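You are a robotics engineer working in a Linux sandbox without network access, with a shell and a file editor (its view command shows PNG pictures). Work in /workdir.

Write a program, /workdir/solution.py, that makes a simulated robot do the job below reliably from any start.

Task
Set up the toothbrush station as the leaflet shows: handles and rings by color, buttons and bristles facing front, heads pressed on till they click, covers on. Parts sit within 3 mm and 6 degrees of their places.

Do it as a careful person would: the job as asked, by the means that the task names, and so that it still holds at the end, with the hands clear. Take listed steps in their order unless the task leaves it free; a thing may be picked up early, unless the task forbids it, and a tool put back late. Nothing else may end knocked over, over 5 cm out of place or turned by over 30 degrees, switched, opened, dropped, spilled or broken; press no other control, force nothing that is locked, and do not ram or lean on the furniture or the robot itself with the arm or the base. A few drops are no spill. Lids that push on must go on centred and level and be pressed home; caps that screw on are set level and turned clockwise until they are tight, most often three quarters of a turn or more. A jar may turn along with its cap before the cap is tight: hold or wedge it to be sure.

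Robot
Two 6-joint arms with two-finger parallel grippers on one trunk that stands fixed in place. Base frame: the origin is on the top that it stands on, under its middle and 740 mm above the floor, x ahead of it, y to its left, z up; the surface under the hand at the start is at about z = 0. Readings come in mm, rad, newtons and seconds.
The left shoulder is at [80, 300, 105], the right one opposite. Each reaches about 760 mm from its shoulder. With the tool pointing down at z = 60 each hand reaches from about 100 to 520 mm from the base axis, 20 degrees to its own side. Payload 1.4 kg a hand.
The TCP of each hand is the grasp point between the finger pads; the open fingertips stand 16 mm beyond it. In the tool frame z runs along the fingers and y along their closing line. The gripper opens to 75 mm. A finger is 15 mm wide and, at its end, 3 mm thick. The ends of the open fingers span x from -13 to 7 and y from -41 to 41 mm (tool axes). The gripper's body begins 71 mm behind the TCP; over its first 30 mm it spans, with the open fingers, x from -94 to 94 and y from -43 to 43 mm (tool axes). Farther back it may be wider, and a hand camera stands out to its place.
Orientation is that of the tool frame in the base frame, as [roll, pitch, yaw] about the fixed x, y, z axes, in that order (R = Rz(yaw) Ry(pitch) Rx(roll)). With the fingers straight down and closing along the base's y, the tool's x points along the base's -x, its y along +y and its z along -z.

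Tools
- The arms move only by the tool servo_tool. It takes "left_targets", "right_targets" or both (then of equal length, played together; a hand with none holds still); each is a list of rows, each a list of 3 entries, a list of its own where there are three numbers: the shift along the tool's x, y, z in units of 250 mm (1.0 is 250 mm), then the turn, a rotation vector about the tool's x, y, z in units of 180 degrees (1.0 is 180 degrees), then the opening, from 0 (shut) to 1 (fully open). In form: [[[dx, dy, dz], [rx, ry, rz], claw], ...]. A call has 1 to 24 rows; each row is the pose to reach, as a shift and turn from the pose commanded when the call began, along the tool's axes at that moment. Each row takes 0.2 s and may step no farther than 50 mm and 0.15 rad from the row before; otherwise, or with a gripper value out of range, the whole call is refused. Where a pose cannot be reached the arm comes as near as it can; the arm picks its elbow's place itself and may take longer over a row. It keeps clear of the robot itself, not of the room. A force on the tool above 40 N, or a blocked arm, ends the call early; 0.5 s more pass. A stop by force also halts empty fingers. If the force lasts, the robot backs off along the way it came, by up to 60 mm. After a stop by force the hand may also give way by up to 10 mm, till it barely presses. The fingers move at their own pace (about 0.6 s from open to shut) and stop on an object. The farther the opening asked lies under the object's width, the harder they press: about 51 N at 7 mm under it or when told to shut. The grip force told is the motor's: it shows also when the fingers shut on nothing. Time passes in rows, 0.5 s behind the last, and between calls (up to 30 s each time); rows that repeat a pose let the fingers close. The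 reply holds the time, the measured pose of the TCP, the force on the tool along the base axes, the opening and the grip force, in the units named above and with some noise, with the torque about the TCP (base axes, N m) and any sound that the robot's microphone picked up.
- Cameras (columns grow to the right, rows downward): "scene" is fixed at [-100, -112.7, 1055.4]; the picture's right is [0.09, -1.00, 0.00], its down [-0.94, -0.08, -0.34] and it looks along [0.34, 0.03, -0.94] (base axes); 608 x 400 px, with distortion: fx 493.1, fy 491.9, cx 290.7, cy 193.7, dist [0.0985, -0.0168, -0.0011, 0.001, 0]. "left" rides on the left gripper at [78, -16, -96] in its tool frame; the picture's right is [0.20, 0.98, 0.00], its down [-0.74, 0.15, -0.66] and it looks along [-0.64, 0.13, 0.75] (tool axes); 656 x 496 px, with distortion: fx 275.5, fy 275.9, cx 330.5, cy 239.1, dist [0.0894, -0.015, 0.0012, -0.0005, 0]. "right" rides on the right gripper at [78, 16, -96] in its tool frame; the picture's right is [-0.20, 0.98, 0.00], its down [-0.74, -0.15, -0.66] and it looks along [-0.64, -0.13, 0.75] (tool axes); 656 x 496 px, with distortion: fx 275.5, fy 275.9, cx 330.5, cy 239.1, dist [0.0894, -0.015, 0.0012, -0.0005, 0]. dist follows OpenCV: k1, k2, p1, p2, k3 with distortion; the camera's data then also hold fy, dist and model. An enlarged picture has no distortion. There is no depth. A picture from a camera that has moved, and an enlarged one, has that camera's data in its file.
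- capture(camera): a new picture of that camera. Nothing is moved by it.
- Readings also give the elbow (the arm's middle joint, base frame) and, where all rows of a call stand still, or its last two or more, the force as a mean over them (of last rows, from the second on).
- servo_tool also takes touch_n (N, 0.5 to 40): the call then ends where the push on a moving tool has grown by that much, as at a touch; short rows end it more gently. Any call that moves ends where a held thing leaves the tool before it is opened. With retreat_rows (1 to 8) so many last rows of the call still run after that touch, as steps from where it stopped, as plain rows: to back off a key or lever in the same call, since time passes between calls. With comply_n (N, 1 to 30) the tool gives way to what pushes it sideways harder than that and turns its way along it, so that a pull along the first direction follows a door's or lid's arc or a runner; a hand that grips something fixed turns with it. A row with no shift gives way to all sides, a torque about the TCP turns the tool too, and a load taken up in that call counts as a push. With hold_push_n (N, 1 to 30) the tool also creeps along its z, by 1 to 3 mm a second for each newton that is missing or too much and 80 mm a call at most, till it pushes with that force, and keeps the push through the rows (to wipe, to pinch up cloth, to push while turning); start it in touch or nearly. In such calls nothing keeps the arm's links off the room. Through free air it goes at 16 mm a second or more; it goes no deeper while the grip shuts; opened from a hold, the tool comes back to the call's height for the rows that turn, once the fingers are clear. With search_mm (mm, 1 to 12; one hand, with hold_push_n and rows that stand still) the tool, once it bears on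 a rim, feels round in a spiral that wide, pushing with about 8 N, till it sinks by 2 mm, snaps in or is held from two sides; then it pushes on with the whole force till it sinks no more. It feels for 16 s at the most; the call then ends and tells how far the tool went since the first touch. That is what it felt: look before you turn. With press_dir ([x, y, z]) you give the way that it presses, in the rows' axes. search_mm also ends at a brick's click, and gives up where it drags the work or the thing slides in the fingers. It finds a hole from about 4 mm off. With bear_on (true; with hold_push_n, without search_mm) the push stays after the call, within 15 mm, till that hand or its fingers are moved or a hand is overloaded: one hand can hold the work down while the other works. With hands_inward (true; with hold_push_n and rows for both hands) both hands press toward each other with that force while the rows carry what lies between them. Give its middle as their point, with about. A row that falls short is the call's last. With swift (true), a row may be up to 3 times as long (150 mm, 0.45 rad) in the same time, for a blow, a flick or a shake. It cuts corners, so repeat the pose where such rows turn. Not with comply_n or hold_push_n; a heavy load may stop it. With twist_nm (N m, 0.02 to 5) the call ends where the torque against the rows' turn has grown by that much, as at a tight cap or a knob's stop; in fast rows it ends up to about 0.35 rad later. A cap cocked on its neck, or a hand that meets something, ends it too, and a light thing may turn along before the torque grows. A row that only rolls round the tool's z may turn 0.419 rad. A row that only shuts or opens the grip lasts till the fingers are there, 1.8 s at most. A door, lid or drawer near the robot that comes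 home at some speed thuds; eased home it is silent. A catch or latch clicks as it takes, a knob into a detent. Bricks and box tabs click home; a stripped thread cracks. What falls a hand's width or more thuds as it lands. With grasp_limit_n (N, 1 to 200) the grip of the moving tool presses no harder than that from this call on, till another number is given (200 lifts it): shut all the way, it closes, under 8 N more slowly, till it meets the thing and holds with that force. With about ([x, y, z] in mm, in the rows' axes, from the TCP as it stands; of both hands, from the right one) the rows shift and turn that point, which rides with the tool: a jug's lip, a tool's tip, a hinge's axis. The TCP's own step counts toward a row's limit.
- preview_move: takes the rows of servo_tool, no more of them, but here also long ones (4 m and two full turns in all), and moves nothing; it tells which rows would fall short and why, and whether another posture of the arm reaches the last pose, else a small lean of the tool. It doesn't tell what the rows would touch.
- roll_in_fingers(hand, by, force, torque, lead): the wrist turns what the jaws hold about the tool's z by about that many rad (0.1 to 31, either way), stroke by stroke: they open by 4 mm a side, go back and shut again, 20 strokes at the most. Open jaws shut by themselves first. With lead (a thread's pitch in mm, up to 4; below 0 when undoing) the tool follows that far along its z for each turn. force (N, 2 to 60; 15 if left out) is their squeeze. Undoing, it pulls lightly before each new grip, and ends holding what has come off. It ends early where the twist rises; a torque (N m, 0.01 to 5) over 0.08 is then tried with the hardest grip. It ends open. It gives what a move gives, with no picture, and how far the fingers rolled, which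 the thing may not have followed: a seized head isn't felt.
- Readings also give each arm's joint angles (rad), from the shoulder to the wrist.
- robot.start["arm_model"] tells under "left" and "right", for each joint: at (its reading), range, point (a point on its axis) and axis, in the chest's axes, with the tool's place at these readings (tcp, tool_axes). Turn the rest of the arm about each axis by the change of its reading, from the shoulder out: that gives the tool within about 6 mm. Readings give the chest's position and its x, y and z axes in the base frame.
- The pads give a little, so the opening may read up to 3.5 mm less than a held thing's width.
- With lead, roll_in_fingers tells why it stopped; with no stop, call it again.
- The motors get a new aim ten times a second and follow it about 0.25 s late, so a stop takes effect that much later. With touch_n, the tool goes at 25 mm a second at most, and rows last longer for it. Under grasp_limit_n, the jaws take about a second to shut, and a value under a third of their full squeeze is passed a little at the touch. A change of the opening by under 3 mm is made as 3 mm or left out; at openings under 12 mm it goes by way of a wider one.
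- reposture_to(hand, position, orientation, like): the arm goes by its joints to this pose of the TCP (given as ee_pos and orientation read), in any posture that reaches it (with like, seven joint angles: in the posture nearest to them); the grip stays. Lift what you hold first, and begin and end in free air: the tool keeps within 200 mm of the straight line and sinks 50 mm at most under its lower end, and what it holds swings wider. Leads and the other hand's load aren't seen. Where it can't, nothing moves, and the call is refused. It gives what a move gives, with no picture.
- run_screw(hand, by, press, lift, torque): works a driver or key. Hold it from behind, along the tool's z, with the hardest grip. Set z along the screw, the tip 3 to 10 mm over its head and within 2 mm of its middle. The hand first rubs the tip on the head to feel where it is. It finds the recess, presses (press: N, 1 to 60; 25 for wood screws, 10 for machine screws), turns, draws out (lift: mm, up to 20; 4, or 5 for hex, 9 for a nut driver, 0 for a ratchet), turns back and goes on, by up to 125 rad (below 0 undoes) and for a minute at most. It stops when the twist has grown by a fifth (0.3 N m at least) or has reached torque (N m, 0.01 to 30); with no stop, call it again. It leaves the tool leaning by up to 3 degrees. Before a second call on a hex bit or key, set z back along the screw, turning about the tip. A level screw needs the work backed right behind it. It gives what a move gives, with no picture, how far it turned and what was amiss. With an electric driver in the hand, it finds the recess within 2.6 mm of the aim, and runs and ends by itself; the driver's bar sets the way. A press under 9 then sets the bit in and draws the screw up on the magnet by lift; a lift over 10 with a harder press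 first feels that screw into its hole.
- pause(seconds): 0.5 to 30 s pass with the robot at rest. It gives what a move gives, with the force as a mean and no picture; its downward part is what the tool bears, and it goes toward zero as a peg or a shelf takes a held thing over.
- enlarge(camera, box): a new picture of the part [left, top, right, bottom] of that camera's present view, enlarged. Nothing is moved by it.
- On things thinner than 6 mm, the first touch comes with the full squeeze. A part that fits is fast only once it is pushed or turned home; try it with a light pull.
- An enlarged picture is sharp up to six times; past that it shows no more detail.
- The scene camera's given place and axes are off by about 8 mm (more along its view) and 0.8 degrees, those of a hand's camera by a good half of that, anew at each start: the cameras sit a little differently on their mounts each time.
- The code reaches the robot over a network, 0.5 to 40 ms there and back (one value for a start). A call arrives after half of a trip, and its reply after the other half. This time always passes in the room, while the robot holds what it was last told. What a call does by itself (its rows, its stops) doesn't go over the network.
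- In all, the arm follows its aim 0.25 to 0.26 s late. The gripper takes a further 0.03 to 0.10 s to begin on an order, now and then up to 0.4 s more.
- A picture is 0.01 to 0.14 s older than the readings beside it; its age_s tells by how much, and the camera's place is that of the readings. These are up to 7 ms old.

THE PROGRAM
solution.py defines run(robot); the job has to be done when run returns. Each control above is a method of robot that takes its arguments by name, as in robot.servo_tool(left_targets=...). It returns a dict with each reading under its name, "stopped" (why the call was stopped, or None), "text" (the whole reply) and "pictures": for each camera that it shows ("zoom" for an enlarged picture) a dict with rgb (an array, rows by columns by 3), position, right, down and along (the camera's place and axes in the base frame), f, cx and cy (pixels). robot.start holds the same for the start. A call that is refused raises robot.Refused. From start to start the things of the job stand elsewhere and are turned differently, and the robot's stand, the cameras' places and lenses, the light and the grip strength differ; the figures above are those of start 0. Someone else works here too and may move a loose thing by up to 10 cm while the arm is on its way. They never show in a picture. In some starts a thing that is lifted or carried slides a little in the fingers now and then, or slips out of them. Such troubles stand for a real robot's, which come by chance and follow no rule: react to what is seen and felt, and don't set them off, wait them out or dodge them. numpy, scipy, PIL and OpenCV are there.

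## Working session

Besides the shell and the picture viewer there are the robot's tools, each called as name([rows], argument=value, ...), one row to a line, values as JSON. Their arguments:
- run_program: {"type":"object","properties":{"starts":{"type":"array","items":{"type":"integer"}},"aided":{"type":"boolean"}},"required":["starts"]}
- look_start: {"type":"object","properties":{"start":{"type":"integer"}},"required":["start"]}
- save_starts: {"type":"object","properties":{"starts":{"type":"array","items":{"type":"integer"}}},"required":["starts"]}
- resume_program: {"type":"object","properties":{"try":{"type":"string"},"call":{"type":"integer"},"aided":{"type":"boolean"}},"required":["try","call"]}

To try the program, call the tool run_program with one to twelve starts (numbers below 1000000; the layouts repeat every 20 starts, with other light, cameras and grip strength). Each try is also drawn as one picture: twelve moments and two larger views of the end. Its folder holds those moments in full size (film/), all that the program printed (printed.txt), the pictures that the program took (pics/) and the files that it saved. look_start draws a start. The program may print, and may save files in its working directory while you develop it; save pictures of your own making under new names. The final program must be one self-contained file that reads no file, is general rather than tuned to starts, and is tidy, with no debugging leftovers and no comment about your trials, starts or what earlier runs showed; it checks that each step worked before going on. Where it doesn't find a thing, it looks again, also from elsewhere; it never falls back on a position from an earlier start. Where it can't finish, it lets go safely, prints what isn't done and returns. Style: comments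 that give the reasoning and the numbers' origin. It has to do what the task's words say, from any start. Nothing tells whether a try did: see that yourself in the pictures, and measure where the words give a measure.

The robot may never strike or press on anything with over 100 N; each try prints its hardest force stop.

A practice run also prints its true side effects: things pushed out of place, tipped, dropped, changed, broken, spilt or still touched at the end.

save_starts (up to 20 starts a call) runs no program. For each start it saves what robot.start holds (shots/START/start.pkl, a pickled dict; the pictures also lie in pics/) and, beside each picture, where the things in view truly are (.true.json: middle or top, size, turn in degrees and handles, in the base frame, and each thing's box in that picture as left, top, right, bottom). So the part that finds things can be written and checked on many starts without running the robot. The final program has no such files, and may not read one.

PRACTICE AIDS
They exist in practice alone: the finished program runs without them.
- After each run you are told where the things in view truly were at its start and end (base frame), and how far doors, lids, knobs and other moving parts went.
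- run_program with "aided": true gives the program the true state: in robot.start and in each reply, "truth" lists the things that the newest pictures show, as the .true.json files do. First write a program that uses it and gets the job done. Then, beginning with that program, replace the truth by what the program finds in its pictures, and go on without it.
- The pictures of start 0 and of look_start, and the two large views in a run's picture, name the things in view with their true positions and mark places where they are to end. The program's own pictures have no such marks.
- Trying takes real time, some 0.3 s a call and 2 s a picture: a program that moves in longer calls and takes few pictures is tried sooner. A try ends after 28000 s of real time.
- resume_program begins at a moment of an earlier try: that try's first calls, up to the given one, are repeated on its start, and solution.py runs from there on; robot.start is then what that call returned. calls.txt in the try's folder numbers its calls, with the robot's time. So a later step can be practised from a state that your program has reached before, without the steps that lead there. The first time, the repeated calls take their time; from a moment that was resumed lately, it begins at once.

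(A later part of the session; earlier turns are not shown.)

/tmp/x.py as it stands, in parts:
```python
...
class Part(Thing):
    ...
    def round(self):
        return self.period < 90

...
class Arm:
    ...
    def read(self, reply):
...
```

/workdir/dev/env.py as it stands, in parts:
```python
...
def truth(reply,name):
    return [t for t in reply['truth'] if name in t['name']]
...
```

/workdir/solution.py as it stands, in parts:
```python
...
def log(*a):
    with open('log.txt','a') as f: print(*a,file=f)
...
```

```bash
cd /workdir; cat src/i_moves.py
```

```text
# ----------------------------------------------------------------------------------------------
# Taking a part
# ----------------------------------------------------------------------------------------------
SPARE = 10.0  # mm by which the fingers open wider than the part, at the least


def best_turn(space, part, where, grip, rise, facing, spare=SPARE):
    """The best way to have a grip on a part at a pose, or at one that looks the same, and rise mm over it."""
    options = []
    for alike in part.alike(where):
        T = alike @ grip.pose
        azimuth = attitude_of(T)[0]
        off = abs(wrap(azimuth - facing))
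        if off < 125:
            failures = sum(gap(T, failed)[0] < 25 and abs(wrap(azimuth - attitude_of(failed)[0])) < 25
                           for failed in space.arm.shunned)
            cost = off / 120 + failures + space.blindness(shifted(T, 14 * UP), carry(T, FINGERTIP))
            options.append((cost, [T, shifted(T, rise * alike[:3, 2])], alike))
    return space.best(options, grip.width + spare, space.leeway)


def fitting_grips(bench, part):
    """The grips with which the left hand can seat a part, each with its best choice of the seat's turn."""
    space, facing = bench.space(bench.left, bench.touching(part), alone=True), yaw_of(bench.station.pose) + 90
    rise = part.entries[0] + (10 if bench.lenient else 20)
    choices = [(grip, best_turn(space, part, part.place, grip, rise, facing, part.spare))
               for grip in part.grips() if grip.cost < 1.2]
    return [(grip, choice) for grip, choice in choices if choice]


def plan(bench, part, where, grips):
    """The best of the fitting grips for a part that stands at a pose: (mark, grip, pose, place), or None."""
    space, facing = bench.space(bench.left, [part], alone=True), bench.radial(bench.left, where[:3, 3])
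    best = None
    for grip, there in sorted(grips, key=lambda entry: entry[0].cost - entry[1].mark):
        if best is None or 2 + there.mark - grip.cost > best[0]:
            here = best_turn(space, part, where, grip, part.lift(grip), facing)
            if here and (best is None or here.mark + there.mark - grip.cost > best[0]):
                best = here.mark + there.mark - grip.cost, grip, here.note, there.note
    return best


def grasp(bench, arm, part, grip):
    """Comes down on a part, looking twice on the way in case it has been moved, and shuts the fingers."""
    def over(height):
        return standing(part.pose) @ pose(height * UP) @ grip.pose

    arm.shunned.append(over(0))
    bench.travel(arm, over(part.lift(grip)), grip.width + SPARE)
    check_neighbours(bench, arm, part)
    if examine(bench, arm, part, 7) < bench.standard - 0.1:
        raise Lost("the %s isn't where it was" % part.name)
    # The fingers open as wide as the neighbours let them.
    space, top = bench.space(arm, bench.touching(part) if engaged(part) else [part]), arm.tool
    opening = next((grip.width + spare for spare, least in ((18, 6), (14, 4), (SPARE, 1))
                    if space.best([(0, [over(0), over(20)])], grip.width + spare, least)), None)
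    if opening is None:
        raise Trouble("the %s can't be reached from this side" % part.name)
    arm.move(over(part.lift(grip) - 5), step=12, opening=opening)
    arm.settle(over(part.lift(grip) - 5), within=1.5, tries=2)
    # Slowly, for the soft wrist joints trail the others, which bends a fast stroke sideways.
    if arm.move(over(14), step=4) or examine(bench, arm, part, 3) < bench.standard:
        arm.move(top, step=18)
        raise Lost("the %s isn't where it was" % part.name)
    arm.move(over(0), step=5)
    arm.settle(over(0), within=0.9, tries=2)
    arm.grip(0, grasp_limit_n=part.squeeze)
    log('  gripped',round(arm.opening,1),over(0)[:3,3]-arm.tool[:3,3],attitude_of(arm.tool),opening)
    # The pads give by up to 3.5 mm.
    if not -4 < arm.opening - grip.width < 2:
        arm.grip(opening)
        arm.move(top, step=18)
        raise Lost("the fingers missed the %s" % part.name)
    arm.shunned.pop()
    # The fingers centre it between them.
    arm.load, arm.hold = part, inverse(arm.tool) @ part.pose
    arm.hold[1, 3] = inverse(grip.pose)[1, 3]


def let_go(arm, spare):
    """Opens the fingers by so many mm and draws them away."""
    arm.relax()
    arm.grip(arm.opening + 1 + spare)
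    # Out of the insert's pockets the way is straight up.
    first, back = shifted(arm.tool, 12 * UP), unit(UP - arm.tool[:3, 2])
    arm.move(first, shifted(first, 45 * back), step=9)


def take(bench, arm, part, grip):
    """Grasps a part and lifts it 42 mm. If it slides in the fingers, the hand goes on by as much."""
    grasp(bench, arm, part, grip)
    ground = part.pose[2, 3]
    for _ in range(3):
        arm.move(shifted(arm.tool, (ground + 42 - part.pose[2, 3]) * UP), step=9)
        examine(bench, arm, part, 3)
        if part.pose[2, 3] > ground + 35:
            return
        # Still in its collar or on its peg, it is held by too little of its top.
        if part.pose[2, 3] < ground + 12:
            arm.move(shifted(arm.tool, (ground - part.pose[2, 3]) * UP), step=6)
            let_go(arm, 14)
            raise Lost("the %s slid through the fingers" % part.name)


def set_down(bench, arm, where):
    """Stands the held part at a pose."""
    part = arm.load
    bench.travel(arm, shifted(where @ inverse(arm.hold), 45 * UP))
    look_round(bench, arm, where[:3, 3])
    examine(bench, arm, part, 3)
    goal = where @ inverse(arm.hold)
    arm.move(shifted(goal, 5 * UP), step=12)
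    arm.settle(shifted(goal, 4 * UP), arm.hold[:3, 3], 1.5, 1)
    # The arm's heights are 2 mm uncertain; that much too deep presses with 1 N.
    arm.nudge(shifted(goal, -2.5 * UP), arm.hold[:3, 3], learn=False)
    let_go(arm, 14)
    part.pose = upright([*part.pose[:2, 3], where[2, 3]], yaw_of(part.pose))


def free_places(bench, arm, part, behind):
    """Poses at which a part could stand for a while, the handiest for this arm and the left one first.

    They lie in front of the row of brushes or beside it; behind lets them be on its far side too."""
    others = bench.space(bench.left, [part], alone=True)
    points = skin(part.pieces, 9)
    row = carry(bench.station.pose, ROW_MIDDLE)[1]
    spots = [np.array([x, y, 0.0]) for x in range(215, 520, 22) for y in row + 22 * np.arange(-6 * behind, 19)]
    # 280 mm from its shoulder an arm has the most ways to grip.
    spots.sort(key=lambda spot: sum((np.linalg.norm(spot - each.chain.base) - 280) ** 2 for each in (arm, bench.left))
               + (spot[0] - 320) ** 2)
    for spot in spots:
        if max(np.linalg.norm(spot - each.chain.base) for each in (arm, bench.left)) > 560:
            continue
        for yaw in range(0, part.period, 30):
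            where = upright(spot + bench.on_tray(spot) * TRAY_FLOOR * UP, yaw)
            # The sundries' tray begins some 260 mm behind the row of brushes.
            if carry(where, points)[:, 1].min() > row - 200 and others.gap_to(carry(where, points)) > 12:
                yield where


def pickings(bench, arm, part, where):
    """The ways in which an arm can take a part that stands at a pose, the best first: (mark, grip, pose)."""
    space, facing = bench.space(arm, [part], alone=True), bench.radial(arm, where[:3, 3])
    picks = [(grip, best_turn(space, part, where, grip, part.lift(grip), facing)) for grip in part.grips()]
    return sorted(((here.mark - grip.cost, grip, here.note) for grip, here in picks if here), key=lambda way: -way[0])


def restage(bench, arm, part, onward, behind):
    """Has an arm stand a part on a free place from which there is a way onward. False if it can't.

    onward gives for a pose a tuple that begins with a mark, or nothing."""
    picks, ways = pickings(bench, arm, part, part.pose), []
    if not picks:
        return False
    if arm is bench.right:
        bench.park(bench.left)
    space = bench.space(arm, [part], alone=arm is bench.left)
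    for where in free_places(bench, arm, part, behind):
        facing = bench.radial(arm, where[:3, 3])
        puts = ((pick, best_turn(space, part, where, pick[1], 45, facing)) for pick in picks)
        pick, there = next((put for put in puts if put[1]), (None, None))
        further = there and onward(where)
        if further:
            ways.append((pick[0] + there.mark + further[0], *pick[1:], there.note))
            if len(ways) == 12:
                break
    if ways:
        _, grip, part.pose, where = max(ways, key=lambda way: way[0])
        log('  restage',arm.side,part.name,round(_,1),attitude_of(grip.pose),where[:3,3],yaw_of(where))
        bench.make_way(arm)
        take(bench, arm, part, grip)
        set_down(bench, arm, where)
    return bool(ways)


def fetch(bench, part):
    """Gets a part into the left hand, with a grip that can seat it."""
    grips = fitting_grips(bench, part)
    if not grips:
        raise Trouble("the place of the %s is out of reach" % part.name)

    def to_seat(where):
        return plan(bench, part, where, grips)

    def to_left(where):
        return next(iter(pickings(bench, bench.left, part, where)), None)

    def to_right(where):
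        return next(iter(pickings(bench, bench.right, part, where)), None)

    # Heads are all alike, and so are covers: the one that is easiest to take will do.
    twins = [other for other in bench.parts if type(other) is type(part) and other.paint == part.paint
             and not other.seated and not other.lost]
    twin = max(twins, key=lambda other: (plan(bench, other, other.pose, grips) or [-9 - (other is not part)])[0])
    part.pose, twin.pose = twin.pose, part.pose
    hops = ((bench.left, to_seat, False), (bench.right, to_seat, False), (bench.right, to_left, False),
            (bench.right, to_right, True))
    for hop in range(4):
        chosen = to_seat(part.pose)
        if chosen:
            break
        if hop == 3 or not any(restage(bench, arm, part, *way) for arm, *way in hops):
            raise Lost("the %s can't be gripped where it stands" % part.name)
    _, grip, part.pose, place = chosen
    log('  plan',round(chosen[0],2),attitude_of(grip.pose),attitude_of(place@grip.pose))
    part.seat = inverse(part.carrier.pose) @ place
    bench.make_way(bench.left)
    take(bench, bench.left, part, grip)


# ----------------------------------------------------------------------------------------------
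# Seating a part. The left hand holds it, and the right one lends its camera.
# ----------------------------------------------------------------------------------------------
def underlay(bench, part):
    """What shows where a part's place is."""
    return [part.carrier] if part in bench.sundries else bench.stack(part) or [bench.station]


def post(bench, part, working):
    """Takes the right camera to where it sees a part's way onto its place aslant to the left hand's
    pose working. False if there is no such spot."""
    arm = bench.right
    points = carry(part.place, np.outer([part.entries[-1] - 12, part.entries[0] + 15], UP))
    middle = points.mean(0)
    way = np.vstack([cube(point, np.array([16, 16, 8])) for point in np.linspace(*points, 4)])
    hand = fingers_at(working, 45) + [Thing(PALM + [CAMERAS["left"]], working)]
    blockers = [other for other in bench.parts if other.seated and other not in bench.stack(part)]
    facing = attitude_of(working)[0]

    def serves(T):
        lens = copy.copy(arm.lens)
        lens.pose, lens.hand = T @ arm.mount, fingers_at(T, 75) + [Thing(PALM, T)]
        sight = middle - lens.eye
        aslant = abs(wrap(np.degrees(np.arctan2(sight[1], sight[0])) - facing, 180))
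        return (aslant > 28 and np.linalg.norm(sight) < 380 and lens.shows(lens.project(points), 40).all()
                and all(gap(T, failed)[0] > 50 for failed in arm.shunned)
                and not lens.hidden(way, []).any()
                and not lens.hidden(cube(middle, np.array([6, 6, 12])), blockers).any())

    def options(*choices):
        for aslant, rise, distance, turn, tilt in itertools.product(*choices, (20, 32, 44, 56)):
            azimuth = facing + 180 + aslant
            eye = middle + distance * (np.sin(np.radians(rise)) * UP - np.cos(np.radians(rise)) * heading(azimuth))
            T = hand_pose(eye, azimuth + turn, tilt) @ pose(-arm.mount[:3, 3])
            if abs(wrap(azimuth + turn - bench.radial(arm, T[:3, 3]))) < 120 and serves(T):
                yield np.abs([abs(aslant) - 45, distance - 260, rise - 22, turn]) @ [0.025, 0.005, 0.02, 0.004], [T]

    arm.correction = np.eye(4)
    space = bench.space(arm, extra=hand + [Thing(PALM, shifted(working, 45 * UP))])
    if serves(arm.tool) and space.clearance(arm.q, 75) > 15:
        return True
    usual = (45, -45, 35, -35, 55, -55), (4, 13, 22, 32), (220, 260, 300, 340), (0, -25, 25)
    cramped = (35, -35, 50, -50, 65, -65, 80, -80), (0, 9, 18, 30, 45), (190, 230, 280, 340), (0, -25, 25, -45, 45)
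    for _ in range(3):
        tiers = (space.best(options(*choices), 75, least) for choices, least in ((usual, 15), (cramped, 12), (usual, 9)))
        choice = next(filter(None, tiers), None)
        log('  post',choice and (round(choice.mark,2),choice.poses[0][:3,3],attitude_of(choice.poses[0])))
        if not choice:
            break
        with contextlib.suppress(Blocked):
            bench.travel(arm, choice.poses[0], 75)
            return True
        arm.shunned.append(choice.poses[0])
    bench.park(arm)
    return False


def watch(bench, part, working):
    """Posts the right camera, if it can be, and lays its picture on what lies under a part's place.
    False if that isn't where it was."""
    arm, under = bench.right, underlay(bench, part)
    if not post(bench, part, working):
        return True
    middle = carry(part.place, part.entries[-1] * UP)
    look_round(bench, arm, middle)
    picture = arm.look(np.vstack([cube(middle - 20 * UP, 45), carry(part.place, part.view(0))]))
    fit([(picture, thing) for thing in under], [Freedom([picture] + picture.hand, 4, 0.4, middle)], narrowing(5),
        bench.things)
    arm.posted = max(picture.support(thing, bench.things)[0] for thing in under) > 0.45
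    log('  watch',picture.eye-(arm.tool@arm.mount)[:3,3],round(max(picture.support(thing, bench.things)[0] for thing in under),2),picture.n)
    if arm.posted:
        arm.correct(picture)
    else:
        arm.shunned.append(arm.tool)
    return arm.posted


def measure(bench, part, points, doubt, loose):
    """Finds a part and what lies under it in enlarged pictures of the points, and corrects the arms by that.

    Each arm may be doubt mm off, and the part loose mm. Returns the part's best support, and the least
    that it or its underlay has in any picture."""
    left, right = bench.arms
    arms = [left, right] if right.posted else [left]
    pictures = [arm.look(points) for arm in arms]
    stack, under, middle = bench.stack(part), underlay(bench, part), points.mean(0)
    groups = [[picture] + picture.hand + [part] * (arm.load is part) for arm, picture in zip(arms, pictures)]
    if right.posted:
        pictures[1].hand += pictures[0].hand
    movers = sum(groups, stack + [part])
    begun, trials = poses_of(movers), []

    def pooled(picture, things):
        shares, counts = np.array([picture.support(thing, bench.things) for thing in things]).T
        return shares @ counts / counts.sum() if counts.sum() >= 20 else np.nan

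    # A fit that has settled on wrong edges is begun again with a wider search, and at last without the right camera.
    for doubt, loose, used in ((doubt, loose, 2), (9, loose, 2), (4, 9, 2), (doubt, loose, 1), (9, loose, 1)):
        put_back(begun)
        freedoms = [in_fingers(left, part, loose) if left.load is part
                    else Freedom(part, loose, (loose, loose, 2 * loose))]
        freedoms += [Freedom(group, doubt, 0.4, middle) for group in groups]
        if stack:
            # A handle has 2 degrees of play in its socket.
            freedoms.append(Freedom(stack, 0.3, (1, 1, 2), stack[0].pose[:3, 3]))
        fit([(picture, thing) for picture in pictures[:used] for thing in [part] + under], freedoms,
            narrowing(max(doubt, loose)), bench.things)
        shares = np.array([[pooled(picture, things) for picture in pictures[:used]] for things in ([part], under)])
        seen, worst = np.nan_to_num(shares).max(1), np.nan_to_num(shares, nan=1).min()
        trials.append((min(worst, seen.min()) * (1 if used == 2 else 0.7), seen[0], used, poses_of(movers)))
        off = inverse(part.place) @ part.pose  # LOG
        log('  measure',off[:3,3],np.degrees(rotvec(off[:3,:3])),'moved',*[f.moved[:3].round(1) for f in freedoms],np.round(shares,2).tolist(),pictures[0].n)
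        if trials[-1][0] > 0.55:
            break
    worst, seen, used, poses = max(trials, key=first)
    put_back(poses if seen > 0.4 else begun)
    if left.load is part:
        left.hold = left.mount @ inverse(pictures[0].pose) @ part.pose
    for arm, picture in zip(arms, pictures):
        arm.correct(picture)
    if used < len(arms) and worst > 0.45:
        right.posted = False
        right.shunned.append(right.tool)
    return seen, worst


def offset(part):
    """How far a part's foot is beside its place and over it."""
    foot = carry(inverse(part.place), part.pose[:3, 3])
    return np.linalg.norm(foot[:2]), foot[2]


def astray(part, aim):
    """The farthest that a corner of a part's foot is beside where it belongs, shifted by aim."""
    error, foot = inverse(shifted(part.place, aim)) @ part.pose, part.pieces[0].corners
    foot = np.zeros((1, 3)) if part.round else foot[foot[:, 2] == 0]
    return np.linalg.norm((carry(error, foot) - foot)[:, :2], axis=1).max()


def engaged(part):
    """Whether a part is on or in its place, if not yet home."""
    beside, over = offset(part)
    return beside < 8 and -8 < over < part.entries[0] + 1.5


def hand_for(arm, height):
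    """The hand's pose that has its part so high over its place."""
    return arm.load.place @ pose(height * UP) @ inverse(arm.hold)


def draw_off(arm):
    """Lifts the held part straight up, clear of its place."""
    arm.move(shifted(arm.tool, max(arm.load.entries[0] + 18 - offset(arm.load)[1], 0) * UP), step=8)


def bring(bench, part):
    """Carries the held part over its place."""
    arm = bench.left
    for _ in range(3):
        if watch(bench, part, hand_for(arm, 0)):
            bench.travel(arm, hand_for(arm, part.entries[0] + 18))
            look_round(bench, arm, part.place[:3, 3])
            examine(bench, arm, part, 3)
            place = carry(part.place, part.view(part.entries[0] - 10))
            if measure(bench, part, np.vstack([place, extent(part.pieces, part.pose, 4)]), 3, 2)[1] > 0.45:
                return
            arm.move(shifted(arm.tool, 25 * UP))
        bench.locate_station(bench.right)
        fetch_station_back(bench)
    raise Trouble("the place of the %s can't be made out" % part.name)


def thread(bench, part, entry):
    """Centres the held part 3 mm over an entry and lowers it past that. False if it keeps catching."""
    arm, points = bench.left, carry(part.place, part.view(entry))
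    inward = unit((arm.chain.base - part.place[:3, 3]) * [1, 1, 0])
    slack = part.slack if entry == part.entries[-1] else 1.5
    # Friction holds a part that has caught on a rim, so it is lifted and aimed anew. The later aims cover
    # what the measurement may be off.
    for near, aside in ((0, 0), (0, 0), (0.7, 0), (-0.6, 0), (1.5, 0), (0, 0.7), (0, -0.7), (2.3, 0), (-1.4, 0)):
        aim = (part.near + near) * inward + aside * np.cross(UP, inward)
        for _ in range(5):
            arm.settle(shifted(hand_for(arm, entry + 3), aim), arm.hold[:3, 3], 0.8 * slack)
            if measure(bench, part, points, 1.5, 0.7)[1] < 0.4:
                return False
            if astray(part, aim) < slack and offset(part)[1] < entry + 6:
                break
        # 6 mm of lead press with 3 N.
        arm.nudge(shifted(hand_for(arm, entry - 6), aim), arm.hold[:3, 3], learn=False)
        log('  thread',entry,near,aside,np.round(offset(part),1),arm.force)
        if offset(part)[1] < entry - 3:
            return True
        measure(bench, part, points, 1.5, 1)
    return False


def push_home(bench, part):
    """Lowers the threaded part and presses it, harder each time that it stops short of a snap."""
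    arm, forces = bench.left, list(part.pushes)
    arm.snapped = part.snapped and is_home(part)
    if not part.snaps:
        arm.move(hand_for(arm, 1), step=5, force=np.zeros(3))
    while forces and not arm.snapped:
        height = offset(part)[1]
        arm.press(hand_for(arm, max(height - 3, -1)), forces[0], arm.hold[:3, 3])
        log('  press',forces[0],carry(inverse(part.place),part.pose[:3,3]),arm.force,round(arm.opening,1),arm.snapped)
        if not 2 < offset(part)[1] < height - 2:
            forces.pop(0)
    part.snapped |= arm.snapped and part.snaps
    arm.relax()


def askew(bench, part):
    """Degrees by which a part is turned from the way the station faces.

    A head can snap on a few degrees askew, and then turns only with its handle: the two share that error."""
    pair = [part, part.carrier if part.snaps else part]
    return 0.0 if part.round else np.mean([wrap(yaw_of(each.pose) - yaw_of(bench.station.pose), part.period)
                                           for each in pair])


def is_home(part):
    """The task's 3 mm, less what the measurement may be off."""
    beside, over = offset(part)
    return beside < 2.3 and over < 1.8 and lean_of(inverse(part.place) @ part.pose) < part.level


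def square_up(bench, part):
    """Turns the seated part, still held, till it faces the way the station does."""
    arm = bench.left
    for _ in range(3):
        log('  askew',round(askew(bench, part),1))
        if abs(askew(bench, part)) < 1.5:
            return
        turn = pose(part.pose[:3, 3]) @ upright((0, 0, 0), -askew(bench, part)) @ pose(-part.pose[:3, 3])
        before = yaw_of(part.pose)
        arm.move(turn @ arm.tool, step=4, force=-2 * UP, point=arm.hold[:3, 3])
        for other in bench.stack(part) * part.snaps:
            other.pose = other.pose @ upright((0, 0, 0), yaw_of(part.pose) - before)
        measure(bench, part, whole(part), 1.5, 1)


def sits_right(bench, part):
    return is_home(part) and abs(askew(bench, part)) < part.straight


def whole(part):
    return np.vstack([extent(part.pieces, part.pose, 8), carry(part.place, part.view(0))])


def seat(bench, part):
    """Fits the held part on its place and lets it go."""
    arm = bench.left
    for attempt in range(3):
        if not engaged(part):
            bring(bench, part)
        if all(thread(bench, part, entry) for entry in part.entries
               if offset(part)[1] > entry - 3 or (attempt and entry == part.entries[-1] and not part.snaps)):
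            push_home(bench, part)
            measure(bench, part, whole(part), 1.5, 2)
            if part.snapped or is_home(part):  # drawn off, a head that has snapped on would bring its handle along
                square_up(bench, part)
                let_go(arm, part.spare)
                return
        else:
            draw_off(arm)
    draw_off(arm)
    raise Trouble("the %s doesn't go onto its place" % part.name)


def regrip(bench, part):
    """Takes hold again of a part that is on its place but not right."""
    grips = fitting_grips(bench, part)
    if not grips:
        raise Trouble("the place of the %s is out of reach" % part.name)
    grip, there = max(grips, key=lambda entry: entry[1].mark - entry[0].cost)
    part.seat = inverse(part.carrier.pose) @ there.note
    part.pose = min(part.alike(part.pose), key=lambda where: gap(where, part.place)[1])
    watch(bench, part, part.pose @ grip.pose)
    grasp(bench, bench.left, part, grip)


def shows_on_place(bench, part):
    """Measures a part that has been let go on its place: from where the left hand is, and if need be
    from the sides. False if it isn't there."""
    def trial(where, doubt):
        part.pose = where
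        return measure(bench, part, whole(part), doubt, doubt)[0], poses_of(bench.things)

    arm, middle = bench.left, carry(part.place, part.height / 2 * UP)
    share, poses = trial(part.pose, 2)
    # From the front a turn either way widens the outline alike, so a fit that begins unturned stays so.
    for twist in (0,) if part.round else (0, -9, 9):
        if share < 0.85:
            rival = trial(part.place @ upright((0, 0, 0), twist), 2)
            share, poses = rival if rival[0] > share + 0.1 else (share, poses)
    for turn in (None, -30, 30, 0):
        if share <= 0.5:
            if turn is not None and bench.view(arm, middle, 60, yaw_of(bench.station.pose) + 90 + turn, 40):
                look_round(bench, arm, middle)
            share, poses = trial(part.place, 4)
    put_back(poses)
    return share > 0.5


def check(bench, part):
    """Looks whether a part that has been let go sits right."""
    if not shows_on_place(bench, part):
        raise Lost("the %s has left its place" % part.name)
    if not sits_right(bench, part):
        raise Trouble("the %s doesn't sit right" % part.name)


def recover(bench, part):
    """Finds a lost part: on its place if it was last seen there, or else on the table."""
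    there = part.pose is not None and offset(part)[0] < 30 and shows_on_place(bench, part)
    if not there:
        search(bench, part)
    part.lost = False
```

```bash
cd /workdir; python3 dev/part.py 041 120 "head of the blue brush" 38 80 2>&1 | cut -c1-260; cat dev/part.py; cat dev/hy.py
```

```text
 post ((2.0),([244.19,-165.22,233.75]),((49.8),(44.0)))
 round 8 of 8 [-0.5 1.2 0] [-0.3 0 0.1] [] 0.7 565
 watch [-0.8 -0.4 0.7] 1 566
 round 4 of 4 [-0.5 -0.2 -1] [0 0.3 0.1] [] 0.8 568
 examine head of the blue brush [314.6 -62.8 131.1] -175.5 1 moved [0.8 -3.3 -1.8] [0.1 -0.1 -0.5] 0.88 False 569
 examine head of the blue brush [314.3 -63.8 131.6] -174.6 0.7 moved [-0.3 -1 0.5] [0.4 0.2 0.9] 0.91 False 573
 gripped 10.3 [0.2 -0.7 0.5] ((-84.8),(34.1)) 29.4
 press 8 [1.9 0.9 -3] [-3.9 3 2.7] 10.3 False
 press 14 [2.5 -0.3 -4.1] [-1.9 1.5 7.9] 10.3 False
 press 19 [1.8 -0.4 -5.4] [-1 0.5 16.5] 10.3 False
 press 24 [2.1 -1.4 -7.9] [-2.3 0.1 19.9] 10.3 False
 press 29 [2.6 -2.3 -12.8] [-1.7 0.8 23.2] 10.3 False
 press 34 [2.2 -3.1 -13.5] [-1.4 -0.6 27.8] 10.3 False
 measure [0.1 -0.5 -0.1] [-2 0.3 0.4] moved [1.5 0.1 -1.7] [0.6 0.4 1.5] [-0.8 -0.6 -2] [0 0 0] [[0.86,0.93],[0.93,0.95]] 584
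 askew 0.4
 measure [0 -0.2 0.4] [-0.6 0.5 -0.6] moved [0.6 -0.8 0.1] [-0.7 -0.9 0.4] [0 0.7 -0.1] [0 0 0] [[0.92,0.89],[0.86,0.96]] 589
DONE head of the blue brush None
 TRUTH [('station',208,-20,18,179,0),('handle',303,-60,82,172,0),('ring',302,-60,129,154,0)]
CHECKPOINT p8 call 590 clock None {'servo_tool': (319,1011),'capture': (54,98),'enlarge': (217,321)} cpu 113
#!/usr/bin/env python3
# part.py RUN START "part name" [first] [count] [regex]
import sys,re
L=open(f'/workdir/runs/{int(sys.argv[1]):03d}_start{sys.argv[2]}/log.txt').read().splitlines()
i=0 if sys.argv[3]=='setup' else next(k for k,l in enumerate(L) if l.startswith('PART') and sys.argv[3] in l)
j=next((k for k in range(i+1,len(L)) if L[k].startswith('PART')),len(L))
a=int(sys.argv[4]) if len(sys.argv)>4 else 0; n=int(sys.argv[5]) if len(sys.argv)>5 else 40
L=[l for l in L[i:j] if len(sys.argv)<7 or re.search(sys.argv[6],l)]
for l in L[a:][:n]:
    l=re.sub(r'\s+',' ',l).replace('[ ','[').replace(' ]',']').replace('np.float64','').replace('array','')
    l=re.sub(r'-?\d+\.\d{3,}',lambda m:'%.1f'%float(m[0]),l)
    l=re.sub(r'\[(-?\d+\.\d*(?:e\S+)?) (-?\d+\.\d*) (-?\d+\.\d*)\]',lambda m:'[%.1f %.1f %.1f]'%tuple(map(float,m.groups())),l)
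    print(l.replace('-0.0','0').replace('.0 ',' ').replace('.0]',']').replace(', ',',')[:170])
# hy.py RUN.. : per head: grip width, snap force, yaw after release
import sys,glob,re
rows=[]
for run in sys.argv[1:]:
  for d in sorted(glob.glob(f'/workdir/runs/{int(run):03d}_*')):
    try: L=open(d+'/log.txt').read().split('\n')
    except: continue
    on=False
    for l in L:
        if l.startswith('PART'):
            on=l.startswith('PART head'); st=0; last=None; th=0; ex=[]
            if on: r=[d.split('/')[-1],l.split()[4][:2]]
        if not on: continue
        l=re.sub(r'\s+',' ',l).replace('[ ','[')
        if l.startswith(' examine') and st==0: ex.append(l)
        if l.startswith(' gripped') and st==0: g=l.split(']')[0][9:]+']'; dy=re.findall(r'\[(.*?)\]',ex[-1])[2].split()[2]
        if l.startswith(' thread'): th+=1
        if l.startswith(' measure'):
            m=re.match(r' measure \[(.*?)\] \[(.*?)\]',l); last=float(m[2].split()[2])
        if l.startswith(' press'):
            if st==0: r+=[g,'dyaw',dy,'threads',th]; st=1
            if 'True' in l: r+=['%sN'%l.split()[1],l.split()[-2]]
        if l.startswith(' askew') and st==1: r.append('askew '+l.split()[1]); st=2
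        if (l.startswith('DONE') or l.startswith(' TROUBLE')) and st==2: rows.append((last,r)); st=3
for y,r in sorted(rows,key=lambda t:t[0]): print('%+.1f'%y,*r)
```

```bash
cd /workdir; cat src/j_job.py; cat src/c_tparts.py
```

```text
# ----------------------------------------------------------------------------------------------
# The job
# ----------------------------------------------------------------------------------------------
def put_aside(bench, arm):
    """Leaves whatever an arm holds on its place if it is that far, else on a free one."""
    part = arm.load
    if part is None:
        return
    if engaged(part):
        part.lost = True  # it may sink home by itself
        return let_go(arm, part.spare)
    grip, space = Grip(0, inverse(arm.hold), arm.opening), bench.space(arm, [part])
    for where in free_places(bench, arm, part, arm is bench.right):
        there = best_turn(space, part, where, grip, 45, bench.radial(arm, where[:3, 3]))
        if there:
            return set_down(bench, arm, there.note)
    raise Trouble("there is no free place for the %s" % part.name)


def fit_part(bench, part):
    """Gets a part onto its place, whatever has to be done over again. Returns why it failed, or None."""
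    why = None
    for attempt in range(4):
        bench.lenient = attempt >= 2
        try:
            for arm in bench.arms:
                put_aside(bench, arm)
            if attempt:
                bench.park(bench.right)
            if part.lost:
                recover(bench, part)
            if not sits_right(bench, part):
                (regrip if engaged(part) else fetch)(bench, part)
                seat(bench, part)
                check(bench, part)
            part.seated = True
            return None
        except (Trouble, bench.left.robot.Refused) as trouble:
            part.lost, why = part.lost or isinstance(trouble, Lost), str(trouble)
            log('  TROUBLE',why,getattr(bench.left.robot,'n',0))
    return why


def do_step(bench, parts):
    """Does one step of the leaflet. A part that fails gets another turn after the others, which may
    have been in its way."""
    for _ in range(3):
        reasons = [fit_part(bench, part) for part in parts if not part.seated]
    if any(reasons):
        raise Trouble("; ".join(filter(None, reasons)))


def inspect(bench):
    """Looks over the finished station from its front, and marks what has since left its place."""
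    arm, front = bench.left, yaw_of(bench.station.pose) + 90
    bench.park(bench.right)
    # The toothpaste's turn shows only from aslant.
    for parts, height, aslant, tilt in ((bench.covers, 170, 0, 40), (bench.sundries, 45, 30, 25)):
        middle = np.mean([part.place[:3, 3] for part in parts], axis=0) * [1, 1, 0] + height * UP
        if bench.view(arm, middle, 110, front + aslant, tilt):
            look_round(bench, arm, middle)
            for part in parts:
                part.lost = not shows_on_place(bench, part)
                # From one side only, the measurement itself is up to 2 mm off.
                part.seated = not part.lost and max(offset(part)) < 4.5 and abs(askew(bench, part)) < 5
                log('  inspect',part.name,np.round(offset(part),1),round(askew(bench,part),1),part.seated)


def clear_away(bench):
    """Leaves both hands empty and well away from the station."""
    for arm in bench.arms:
        try:
            put_aside(bench, arm)
            bench.park(arm)
        except (Trouble, arm.robot.Refused) as trouble:
            print("Couldn't clear the %s hand: %s." % (arm.side, trouble))


def run(robot):
    bench = Bench(robot)
    try:
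        set_up(bench)
        for _ in range(2):
            for parts in bench.steps:
                do_step(bench, parts)
            inspect(bench)
            if all(part.seated for part in bench.parts):
                break
    except Exception as trouble:  # whatever has gone wrong, the hands still have to be cleared
        print("Stopped: %s." % trouble)
        log('STOPPED',traceback.format_exc())
    clear_away(bench)
    undone = [part.name for part in bench.parts if not part.seated]
    print("Not done: %s." % ", ".join(undone) if undone else "The station is set up.")


# ----------------------------------------------------------------------------------------------
# The parts: how each kind is recognised, gripped and fitted
# ----------------------------------------------------------------------------------------------
Grip = collections.namedtuple("Grip", "cost pose width")  # the hand's pose is given in the part's frame
Blob = collections.namedtuple("Blob", "diameter heights hole ahead capped", defaults=(0.0, 0.0, False))


def facing_front(corners):
    """Turns corners that were made along z so that they stand out of a part's front."""
    return corners[:, [0, 2, 1]] * [1, -1, 1]


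class Part(Thing):
    period = 15  # the yaw after which it looks the same; round parts are tried in steps this wide
    blob = None  # the round patch of paint by which it is first picked out
    tips = None  # how far the fingertips stay short of its axis, and above its foot
    widths = None  # its width between the fingers, for each direction from which they may come
    tilt = 30  # the hand's tilt that suits it best
    squeeze = 200  # N: no limit
    entries = None  # the heights over its seat at which it has to find its way onto or into something
    slack = 0.5  # mm that it may be off centre at the last entry: half of its play there
    # mm by which it is aimed toward the arm's shoulder. Caught on a rim, the soft arm skids away from
    # its shoulder, so a near miss mends itself.
    near = 0.0
    lever = 29.0  # mm that a turn of 1 rad about its axis counts for in a fine move
    pushes = (5,)  # N: the forces with which it is seated, one after the other
    snaps = False
    level = 4.5  # degrees that it may lean on its place
    straight = 4.0  # degrees that it may be askew there: the task's 6, less what the measurement may be off
    spare = 8.0  # mm by which the fingers open to let it go
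    mark = None  # the paint of the small pieces that tell its front
    plain = 1.0  # the share of its outline that can be expected to show in its paint

    def __init__(self, name, paint, pieces, carrier, seat):
        """seat is its place in the frame of the thing that is to carry it."""
        super().__init__(pieces, None)
        self.name, self.paint, self.carrier, self.seat = name, paint, carrier, seat
        self.seated, self.snapped, self.dropped, self.lost = False, False, False, True
        self.least_width = min(self.widths.values())

    @property
    def place(self):
        return self.carrier.pose @ self.seat

    @property
    def round(self):
        return self.period < 90

    def alike(self, where):
        """The poses that can't be told from this one."""
        return [where @ upright((0, 0, 0), yaw) for yaw in range(0, 360, self.period)]

    def grips(self):
        return self.grips_at((0, 0), self.widths)

    def grips_at(self, centre, widths, cost=0.0, least_tilt=-26, higher=0.0):
        grips = []
        for (turn, width), tilt in itertools.product(widths.items(), range(least_tilt, 47, 4)):
            # Leaning back, as near the arm's own foot, the far corner of the 12 mm wide tips is the lowest.
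            short, height = self.tips + max(-np.sin(np.radians(tilt)), 0) * np.array([10, 12])
            tips = hand_pose([*centre, height + higher] - short * heading(90 + turn), 90 + turn, tilt)
            grips.append(Grip(cost + abs(tilt - self.tilt) / 30 + abs(turn) / 90, tips @ pose(-FINGERTIP), width))
        return grips

    def view(self, height):
        """Points, in the frame of its place, round what has to be seen when its foot is so high."""
        return cube(height * UP, np.array([self.blob.diameter / 2 + 9] * 2 + [22]))

    def guesses(self, picture, around, reach):
        """For each patch of its paint in a picture, the poses that it may have there."""
        diameter, heights, hole, ahead, capped = self.blob
        turns = sorted(range(30 - self.period // 2, self.period // 2 + 1, 30), key=abs)[:7] if not self.round else [0]
        spots = picture.spots(self.paint, diameter, np.add(heights, TRAY_FLOOR), around, reach, hole, capped)
        for _, place in spots[:12]:
            toward = np.degrees(np.arctan2(*(place - picture.eye)[1::-1])) - 90
            yield [upright(place + TRAY_FLOOR * UP, toward + turn) @ pose(-ahead * FRONT) for turn in turns]

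    def lift(self, grip):
        """The rise that takes the fingertips 10 mm over its top, and a held part over the collars."""
        return max(45.0, self.height + 10 - carry(grip.pose, FINGERTIP)[2])


class Handle(Part):
    period, blob, tips, entries, slack = 360, Blob(25.9, (20, 112)), (-2, 63), (24,), 0.9
    widths, mark = dict.fromkeys((0, -20, 20, -45, 45, -135, 135, 180), 25.9), "button"

    def __init__(self, colour, station):
        pieces = [Piece(lathe((0, 23), (1.7, 25.9), (103, 25.9), (112.7, 21.3)), colour),
                  Piece(facing_front(lathe((12.2, 10.4), (13.8, 10.4), at=(0, 83), count=24)), "button"),
                  Piece(lathe((112.7, 9.1), (121.8, 9.1), count=24), "white"),  # neck
                  Piece(lathe((121.8, 5.7), (138.3, 5.7), (140, 2), count=24), "white")]  # shaft
        super().__init__(colour + " handle", colour, pieces, station, pose(SOCKETS[colour] - 24 * UP))


class Ring(Part):
    """It passes the shaft's tip, then the neck, and rests on the handle's shoulder."""
    blob, tips, widths = Blob(21.5, (0, 8.9), 10.4), (3, 1.2), {0: 21.5}
    entries, slack = (27.3, 9.1), 0.4

    def __init__(self, handle):
        pieces = [Piece(lathe((0, 19.5), (1, 21.5), (8.15, 21.5), (8.9, 20)), handle.paint),
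                  Piece(circle(5.2, 8.9), handle.paint, UP, hole=True)]
        super().__init__(handle.paint + " ring", handle.paint, pieces, handle, pose(112.7 * UP))


class Head(Part):
    """The fingers take its flat plate, and their tips bear on its cone when it is pressed."""
    period, blob, tips, tilt, mark = 360, Blob(10, (46, 64), ahead=6), (0, 25), 34, "tuft"
    widths, entries, pushes, snaps = {0: 11.4, 180: 11.4}, (18.2,), (8, 14, 19, 24, 29, 34), True
    straight = 2.4  # as a mean with its handle

    def __init__(self, handle):
        plate = np.vstack([slab((11.4, 4.4), (45.2, 64.9), 1.4, (0, 0.5)),
                           slab((8.5, 1.5), (43.8, 66.3), 0.1, (0, 0.5))])
        pieces = [Piece(lathe((0, 14.1), (18.3, 14.1), (31.2, 7.2), count=24), "white"),
                  Piece(lathe((31.2, 7.2), (43.8, 6.2), count=24), "white"), Piece(plate, "white")]
        # 6 rows of 3 tufts, blue and white in turn.
        for row, column in itertools.product(range(6), (-1, 0, 1)):
            tuft = lathe((1.7, 2.95), (10.8, 2.95), at=(3.22 * column, 62.9 - 3.25 * row), count=12)
            pieces.append(Piece(facing_front(tuft), "tuft" if (row + column) % 2 else None))
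        super().__init__("head of the %s brush" % handle.paint, "sky", pieces, handle, pose(121.8 * UP))


class Cover(Part):
    period, blob, tips, tilt = 180, Blob(24, (0, 30)), (2, 10), 34
    widths, entries, pushes = {0: 20, 90: 23}, (26.5,), (6,)

    def __init__(self, head):
        body = Piece(np.vstack([slab((20.15, 23), (0, 27.5), 4.7), slab((18.6, 21.5), (29.3,), 4),
                                slab((15.1, 18), (30.1,), 2.6)]), "dull sky")
        super().__init__(head.name.replace("head", "cover"), "sky", [body], head, pose([0, -3.5, 39.8]))

    def grips(self):
        """Taken higher up, the fingers clear the tray's rim and the camera the table at a greater tilt."""
        return super().grips() + self.grips_at((0, 0), self.widths, 0.3, 30, higher=8)


class Insert(Part):
    """Its sides can't be gripped so near the brushes: the fingers go into two pockets and take the
    wall between them."""
    period, blob, tips, tilt = 360, Blob(58.7, (0, 16)), (2.7, 7), 34
    widths, entries, slack, near, lever = {0: 21.6, 180: 21.6}, (5,), 0.6, 0.6, 100.0
    pushes = (6, 11)  # it may sit tight in its fence
    level = 1.3  # caught on the 5 mm high fence, it leans by 1.6 degrees or more
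    POCKETS = {"tumbler": (-55.9, 49.3), "toothpaste": (5.3, 29.4), "floss": (59.6, 39.6)}  # x, diameter

    def __init__(self, station):
        pieces = [Piece(np.vstack([slab((173.4, 57.5), (0,), 4.1), slab((174.6, 58.7), (0.8, 16), 4.7)]), "teal")]
        pieces += [Piece(circle(width / 2, 16, (x, 0)), "teal", UP, hole=True) for x, width in self.POCKETS.values()]
        super().__init__("drip insert", "teal", pieces, station, pose([0, -29.6, 12]))

    def grips(self):
        """Either wall, at a tilt at which the wedge-shaped fingers fit the pockets; its sides will do to move it."""
        return (self.grips_at((-20.6, 0), self.widths, least_tilt=14)
                + self.grips_at((29.7, 0), dict.fromkeys(self.widths, 19.9), 0.6, least_tilt=14)
                + self.grips_at((0, 0), dict.fromkeys((90, -90), 58.7), 1.2))

    def view(self, height):
        """Its whole length, with the fence and the bar."""
        return cube(np.array([0, 28, 11 + height]), np.array([110, 60, 14]))

    def guesses(self, picture, around, reach):
        for place, axis, length, width in picture.patches(self.paint, TRAY_FLOOR + 12, around, reach + 90):
            if 150 < length < 210 and 45 < width < 90:
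                yield [upright(place + TRAY_FLOOR * UP, axis + turn) for turn in (0, 180)]


class Sundry(Part):
    """What stands in the insert. These are hollow or soft, and get a light grip."""
    entries, slack, near, squeeze, tilt, spare = (11.5,), 0.6, 0.6, 14, 34, 6.0

    def __init__(self, name, paint, pieces, insert):
        super().__init__(name, paint, pieces, insert, pose([Insert.POCKETS[name][0], 0, 4.5]))


class Tumbler(Sundry):
    blob, tips, widths = Blob(47, (0, 72)), (0, 42), {0: 47.8}
    plain = 0.8  # its glossy flanks mirror the table

    def __init__(self, insert):
        pieces = [Piece(lathe((0, 44.2), (1.3, 46.5), (71.4, 48.1), (72.1, 46.6)), "purple"),
                  Piece(circle(20.6, 72.1), "purple", UP, hole=True)]
        super().__init__("tumbler", "purple", pieces, insert)


class Paste(Sundry):
    """It stands on its cap, and flattens from there to its crimp."""
    period, blob, tips, widths = 180, Blob(27.9, (0, 20.5), capped=True), (0, 58), {0: 38.5}

    def __init__(self, insert):
        def section(height):
            share = (height - 20.5) / 65.5
            return circle(0.5, height) * [27.2 + 11.5 * share, 27.2 - 20.5 * share, 1]

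        pieces = [Piece(lathe((0, 25), (1, 27.9), (20.5, 27.9)), "red")]
        pieces += [Piece(np.vstack([section(low), section(high)]), paint)
                   for low, high, paint in ((20.5, 42, "white"), (42, 52.9, "red"), (52.9, 86, "white"))]
        super().__init__("toothpaste", "red", pieces, insert)


class Floss(Sundry):
    blob, tips, widths, tilt = Blob(37.8, (0, 25.7), capped=True), (4, 24), {0: 38}, 38

    def __init__(self, insert):
        lid = lathe((25.7, 37), (26.2, 38), (31.7, 38), (33.3, 36.6), (34, 34.8))
        super().__init__("floss", "yellow", [Piece(lathe((0, 37), (0.8, 37.8), (25.7, 37.7)), "yellow"),
                                             Piece(lid, "white")], insert)
```

```bash
cd /workdir; cat dev/yawh.py; cat > dev/drift.py <<'EOF'
# handle yaw estimate (from askew & measure lines) vs truth just before the head step
import sys,glob,re
rows=[]
for run in sys.argv[1:]:
  for d in sorted(glob.glob(f'/workdir/runs/{int(run):03d}_*')):
    L=open(d+'/log.txt').read().split('\n')
    on=False; truth={}; cur=None
    for l in L:
        l=re.sub(r'\s+',' ',l).replace('[ ','[').replace('np.float64','')
        if l.startswith('PART'):
            cur=l[5:]; on=l.startswith('PART head'); st=0; n=0
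        if l.startswith(' TRUTH') and cur and cur.endswith(' ring'):
            t=eval(l[7:]); s=[x for x in t if x[0]=='station']; h=[x for x in t if x[0]=='handle']
            if s and h: truth[cur.split()[0]]=(h[0][4]-s[0][4]+180)%360-180
        if not on: continue
        col=cur.split()[3]
        if l.startswith(' measure'):
            m=re.match(r' measure \[(.*?)\] \[(.*?)\]',l); last=float(m[2].split()[2]); n+=1
        if l.startswith(' askew') and st==0:
            st=1; est=float(l.split()[1])-last/2; n0=n
        if (l.startswith('DONE') or l.startswith(' TROUBLE')) and st==1:
            st=2; rows.append((d[-3:],col,n0,round(est,1),truth.get(col),round(last,1)))
import numpy as np
for r in sorted(rows,key=lambda r:-abs(r[3]-(r[4] or 0)))[:25]: print(r)
a=np.array([(r[3]-r[4],r[5]) for r in rows if r[4] is not None]); print(len(a),a.mean(0),a.std(0),np.corrcoef(a.T)[0,1])
EOF
python3 dev/drift.py 39 41
```

```text
# yawh.py RUN [START..]: changes of the seated handles' yaw against the station, with the part being worked on
import sys,glob,pickle,re,numpy as np
wrap=lambda a:(a+180)%360-180
for d in sorted(glob.glob(f'/workdir/runs/{int(sys.argv[1]):03d}_*')):
    if sys.argv[2:] and d.split('start')[1] not in sys.argv[2:]: continue
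    marks=[]; cur='setup'
    for l in open(d+'/log.txt'):
        if l.startswith('PART'): cur=l[5:].strip()
        m=re.match(r'CHECKPOINT \S+ call (\d+)',l)
        if m: marks.append((int(m[1]),cur))
    last={}; S=None; out={}
    for f in sorted(glob.glob(d+'/looks/*.pkl')):
        n=int(f[-8:-4]); tr=pickle.load(open(f,'rb'))[-1] or []
        for t in tr:
            if 'station' in t['name']: S=t
        for t in tr:
            if 'handle' in t['name'] and S and abs(t['centre'][2]-82)<2 and np.hypot(t['centre'][0]-S['centre'][0],t['centre'][1]-S['centre'][1])<110:
                y=wrap(t['yaw']-S['yaw']); k=t['name'].split()[0]
                if k not in last or abs(y-last[k])>=2:
                    out.setdefault(k,[]).append('%+d@%d(%s)'%(y,n,next((c for m,c in marks if m>=n),'').replace(' of the','').replace(' brush',''))); last[k]=y
    print(d.split('/')[-1])
    for k,v in out.items():
        if len(v)>1: print('   ',k,*v)
('120', 'blue', 10, 2.8, -1, 5.7)
('102', 'pink', 10, 2.4, -1, -0.2)
('109', 'blue', 8, 2.3, -1, -0.9)
('100', 'pink', 7, -2.5, 0, -1.0)
('104', 'green', 7, 4.0, 2, 0.5)
('119', 'pink', 6, -0.5, -2, -2.2)
('108', 'pink', 6, 0.4, -1, -1.9)
('112', 'pink', 6, 1.4, 0, -2.2)
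('110', 'pink', 4, 1.2, 0, -0.3)
('112', 'orange', 6, 1.2, 0, -1.7)
('120', 'green', 4, 0.2, -1, -3.2)
('104', 'pink', 4, 0.1, -1, -0.2)
('110', 'blue', 6, 0.1, -1, 0.2)
('118', 'green', 6, 1.1, 0, 0.5)
('102', 'blue', 7, 1.0, 0, -1.6)
('102', 'orange', 4, 1.0, 0, 0.2)
('103', 'orange', 3, 1.0, 0, -0.6)
('105', 'pink', 4, 0.0, -1, 0.5)
('111', 'green', 3, 1.0, 0, -1.0)
('110', 'green', 4, 1.0, 0, -0.5)
('113', 'blue', 4, -0.0, -1, -0.6)
('120', 'pink', 4, -0.0, -1, -0.1)
('117', 'blue', 4, -0.1, -1, -0.9)
('119', 'blue', 3, -2.1, -3, 0.3)
('104', 'orange', 4, 0.8, 0, -0.4)
84 [ 0.52619048 -0.65357143] [0.84503016 1.24913746] 0.25677954959884014
```

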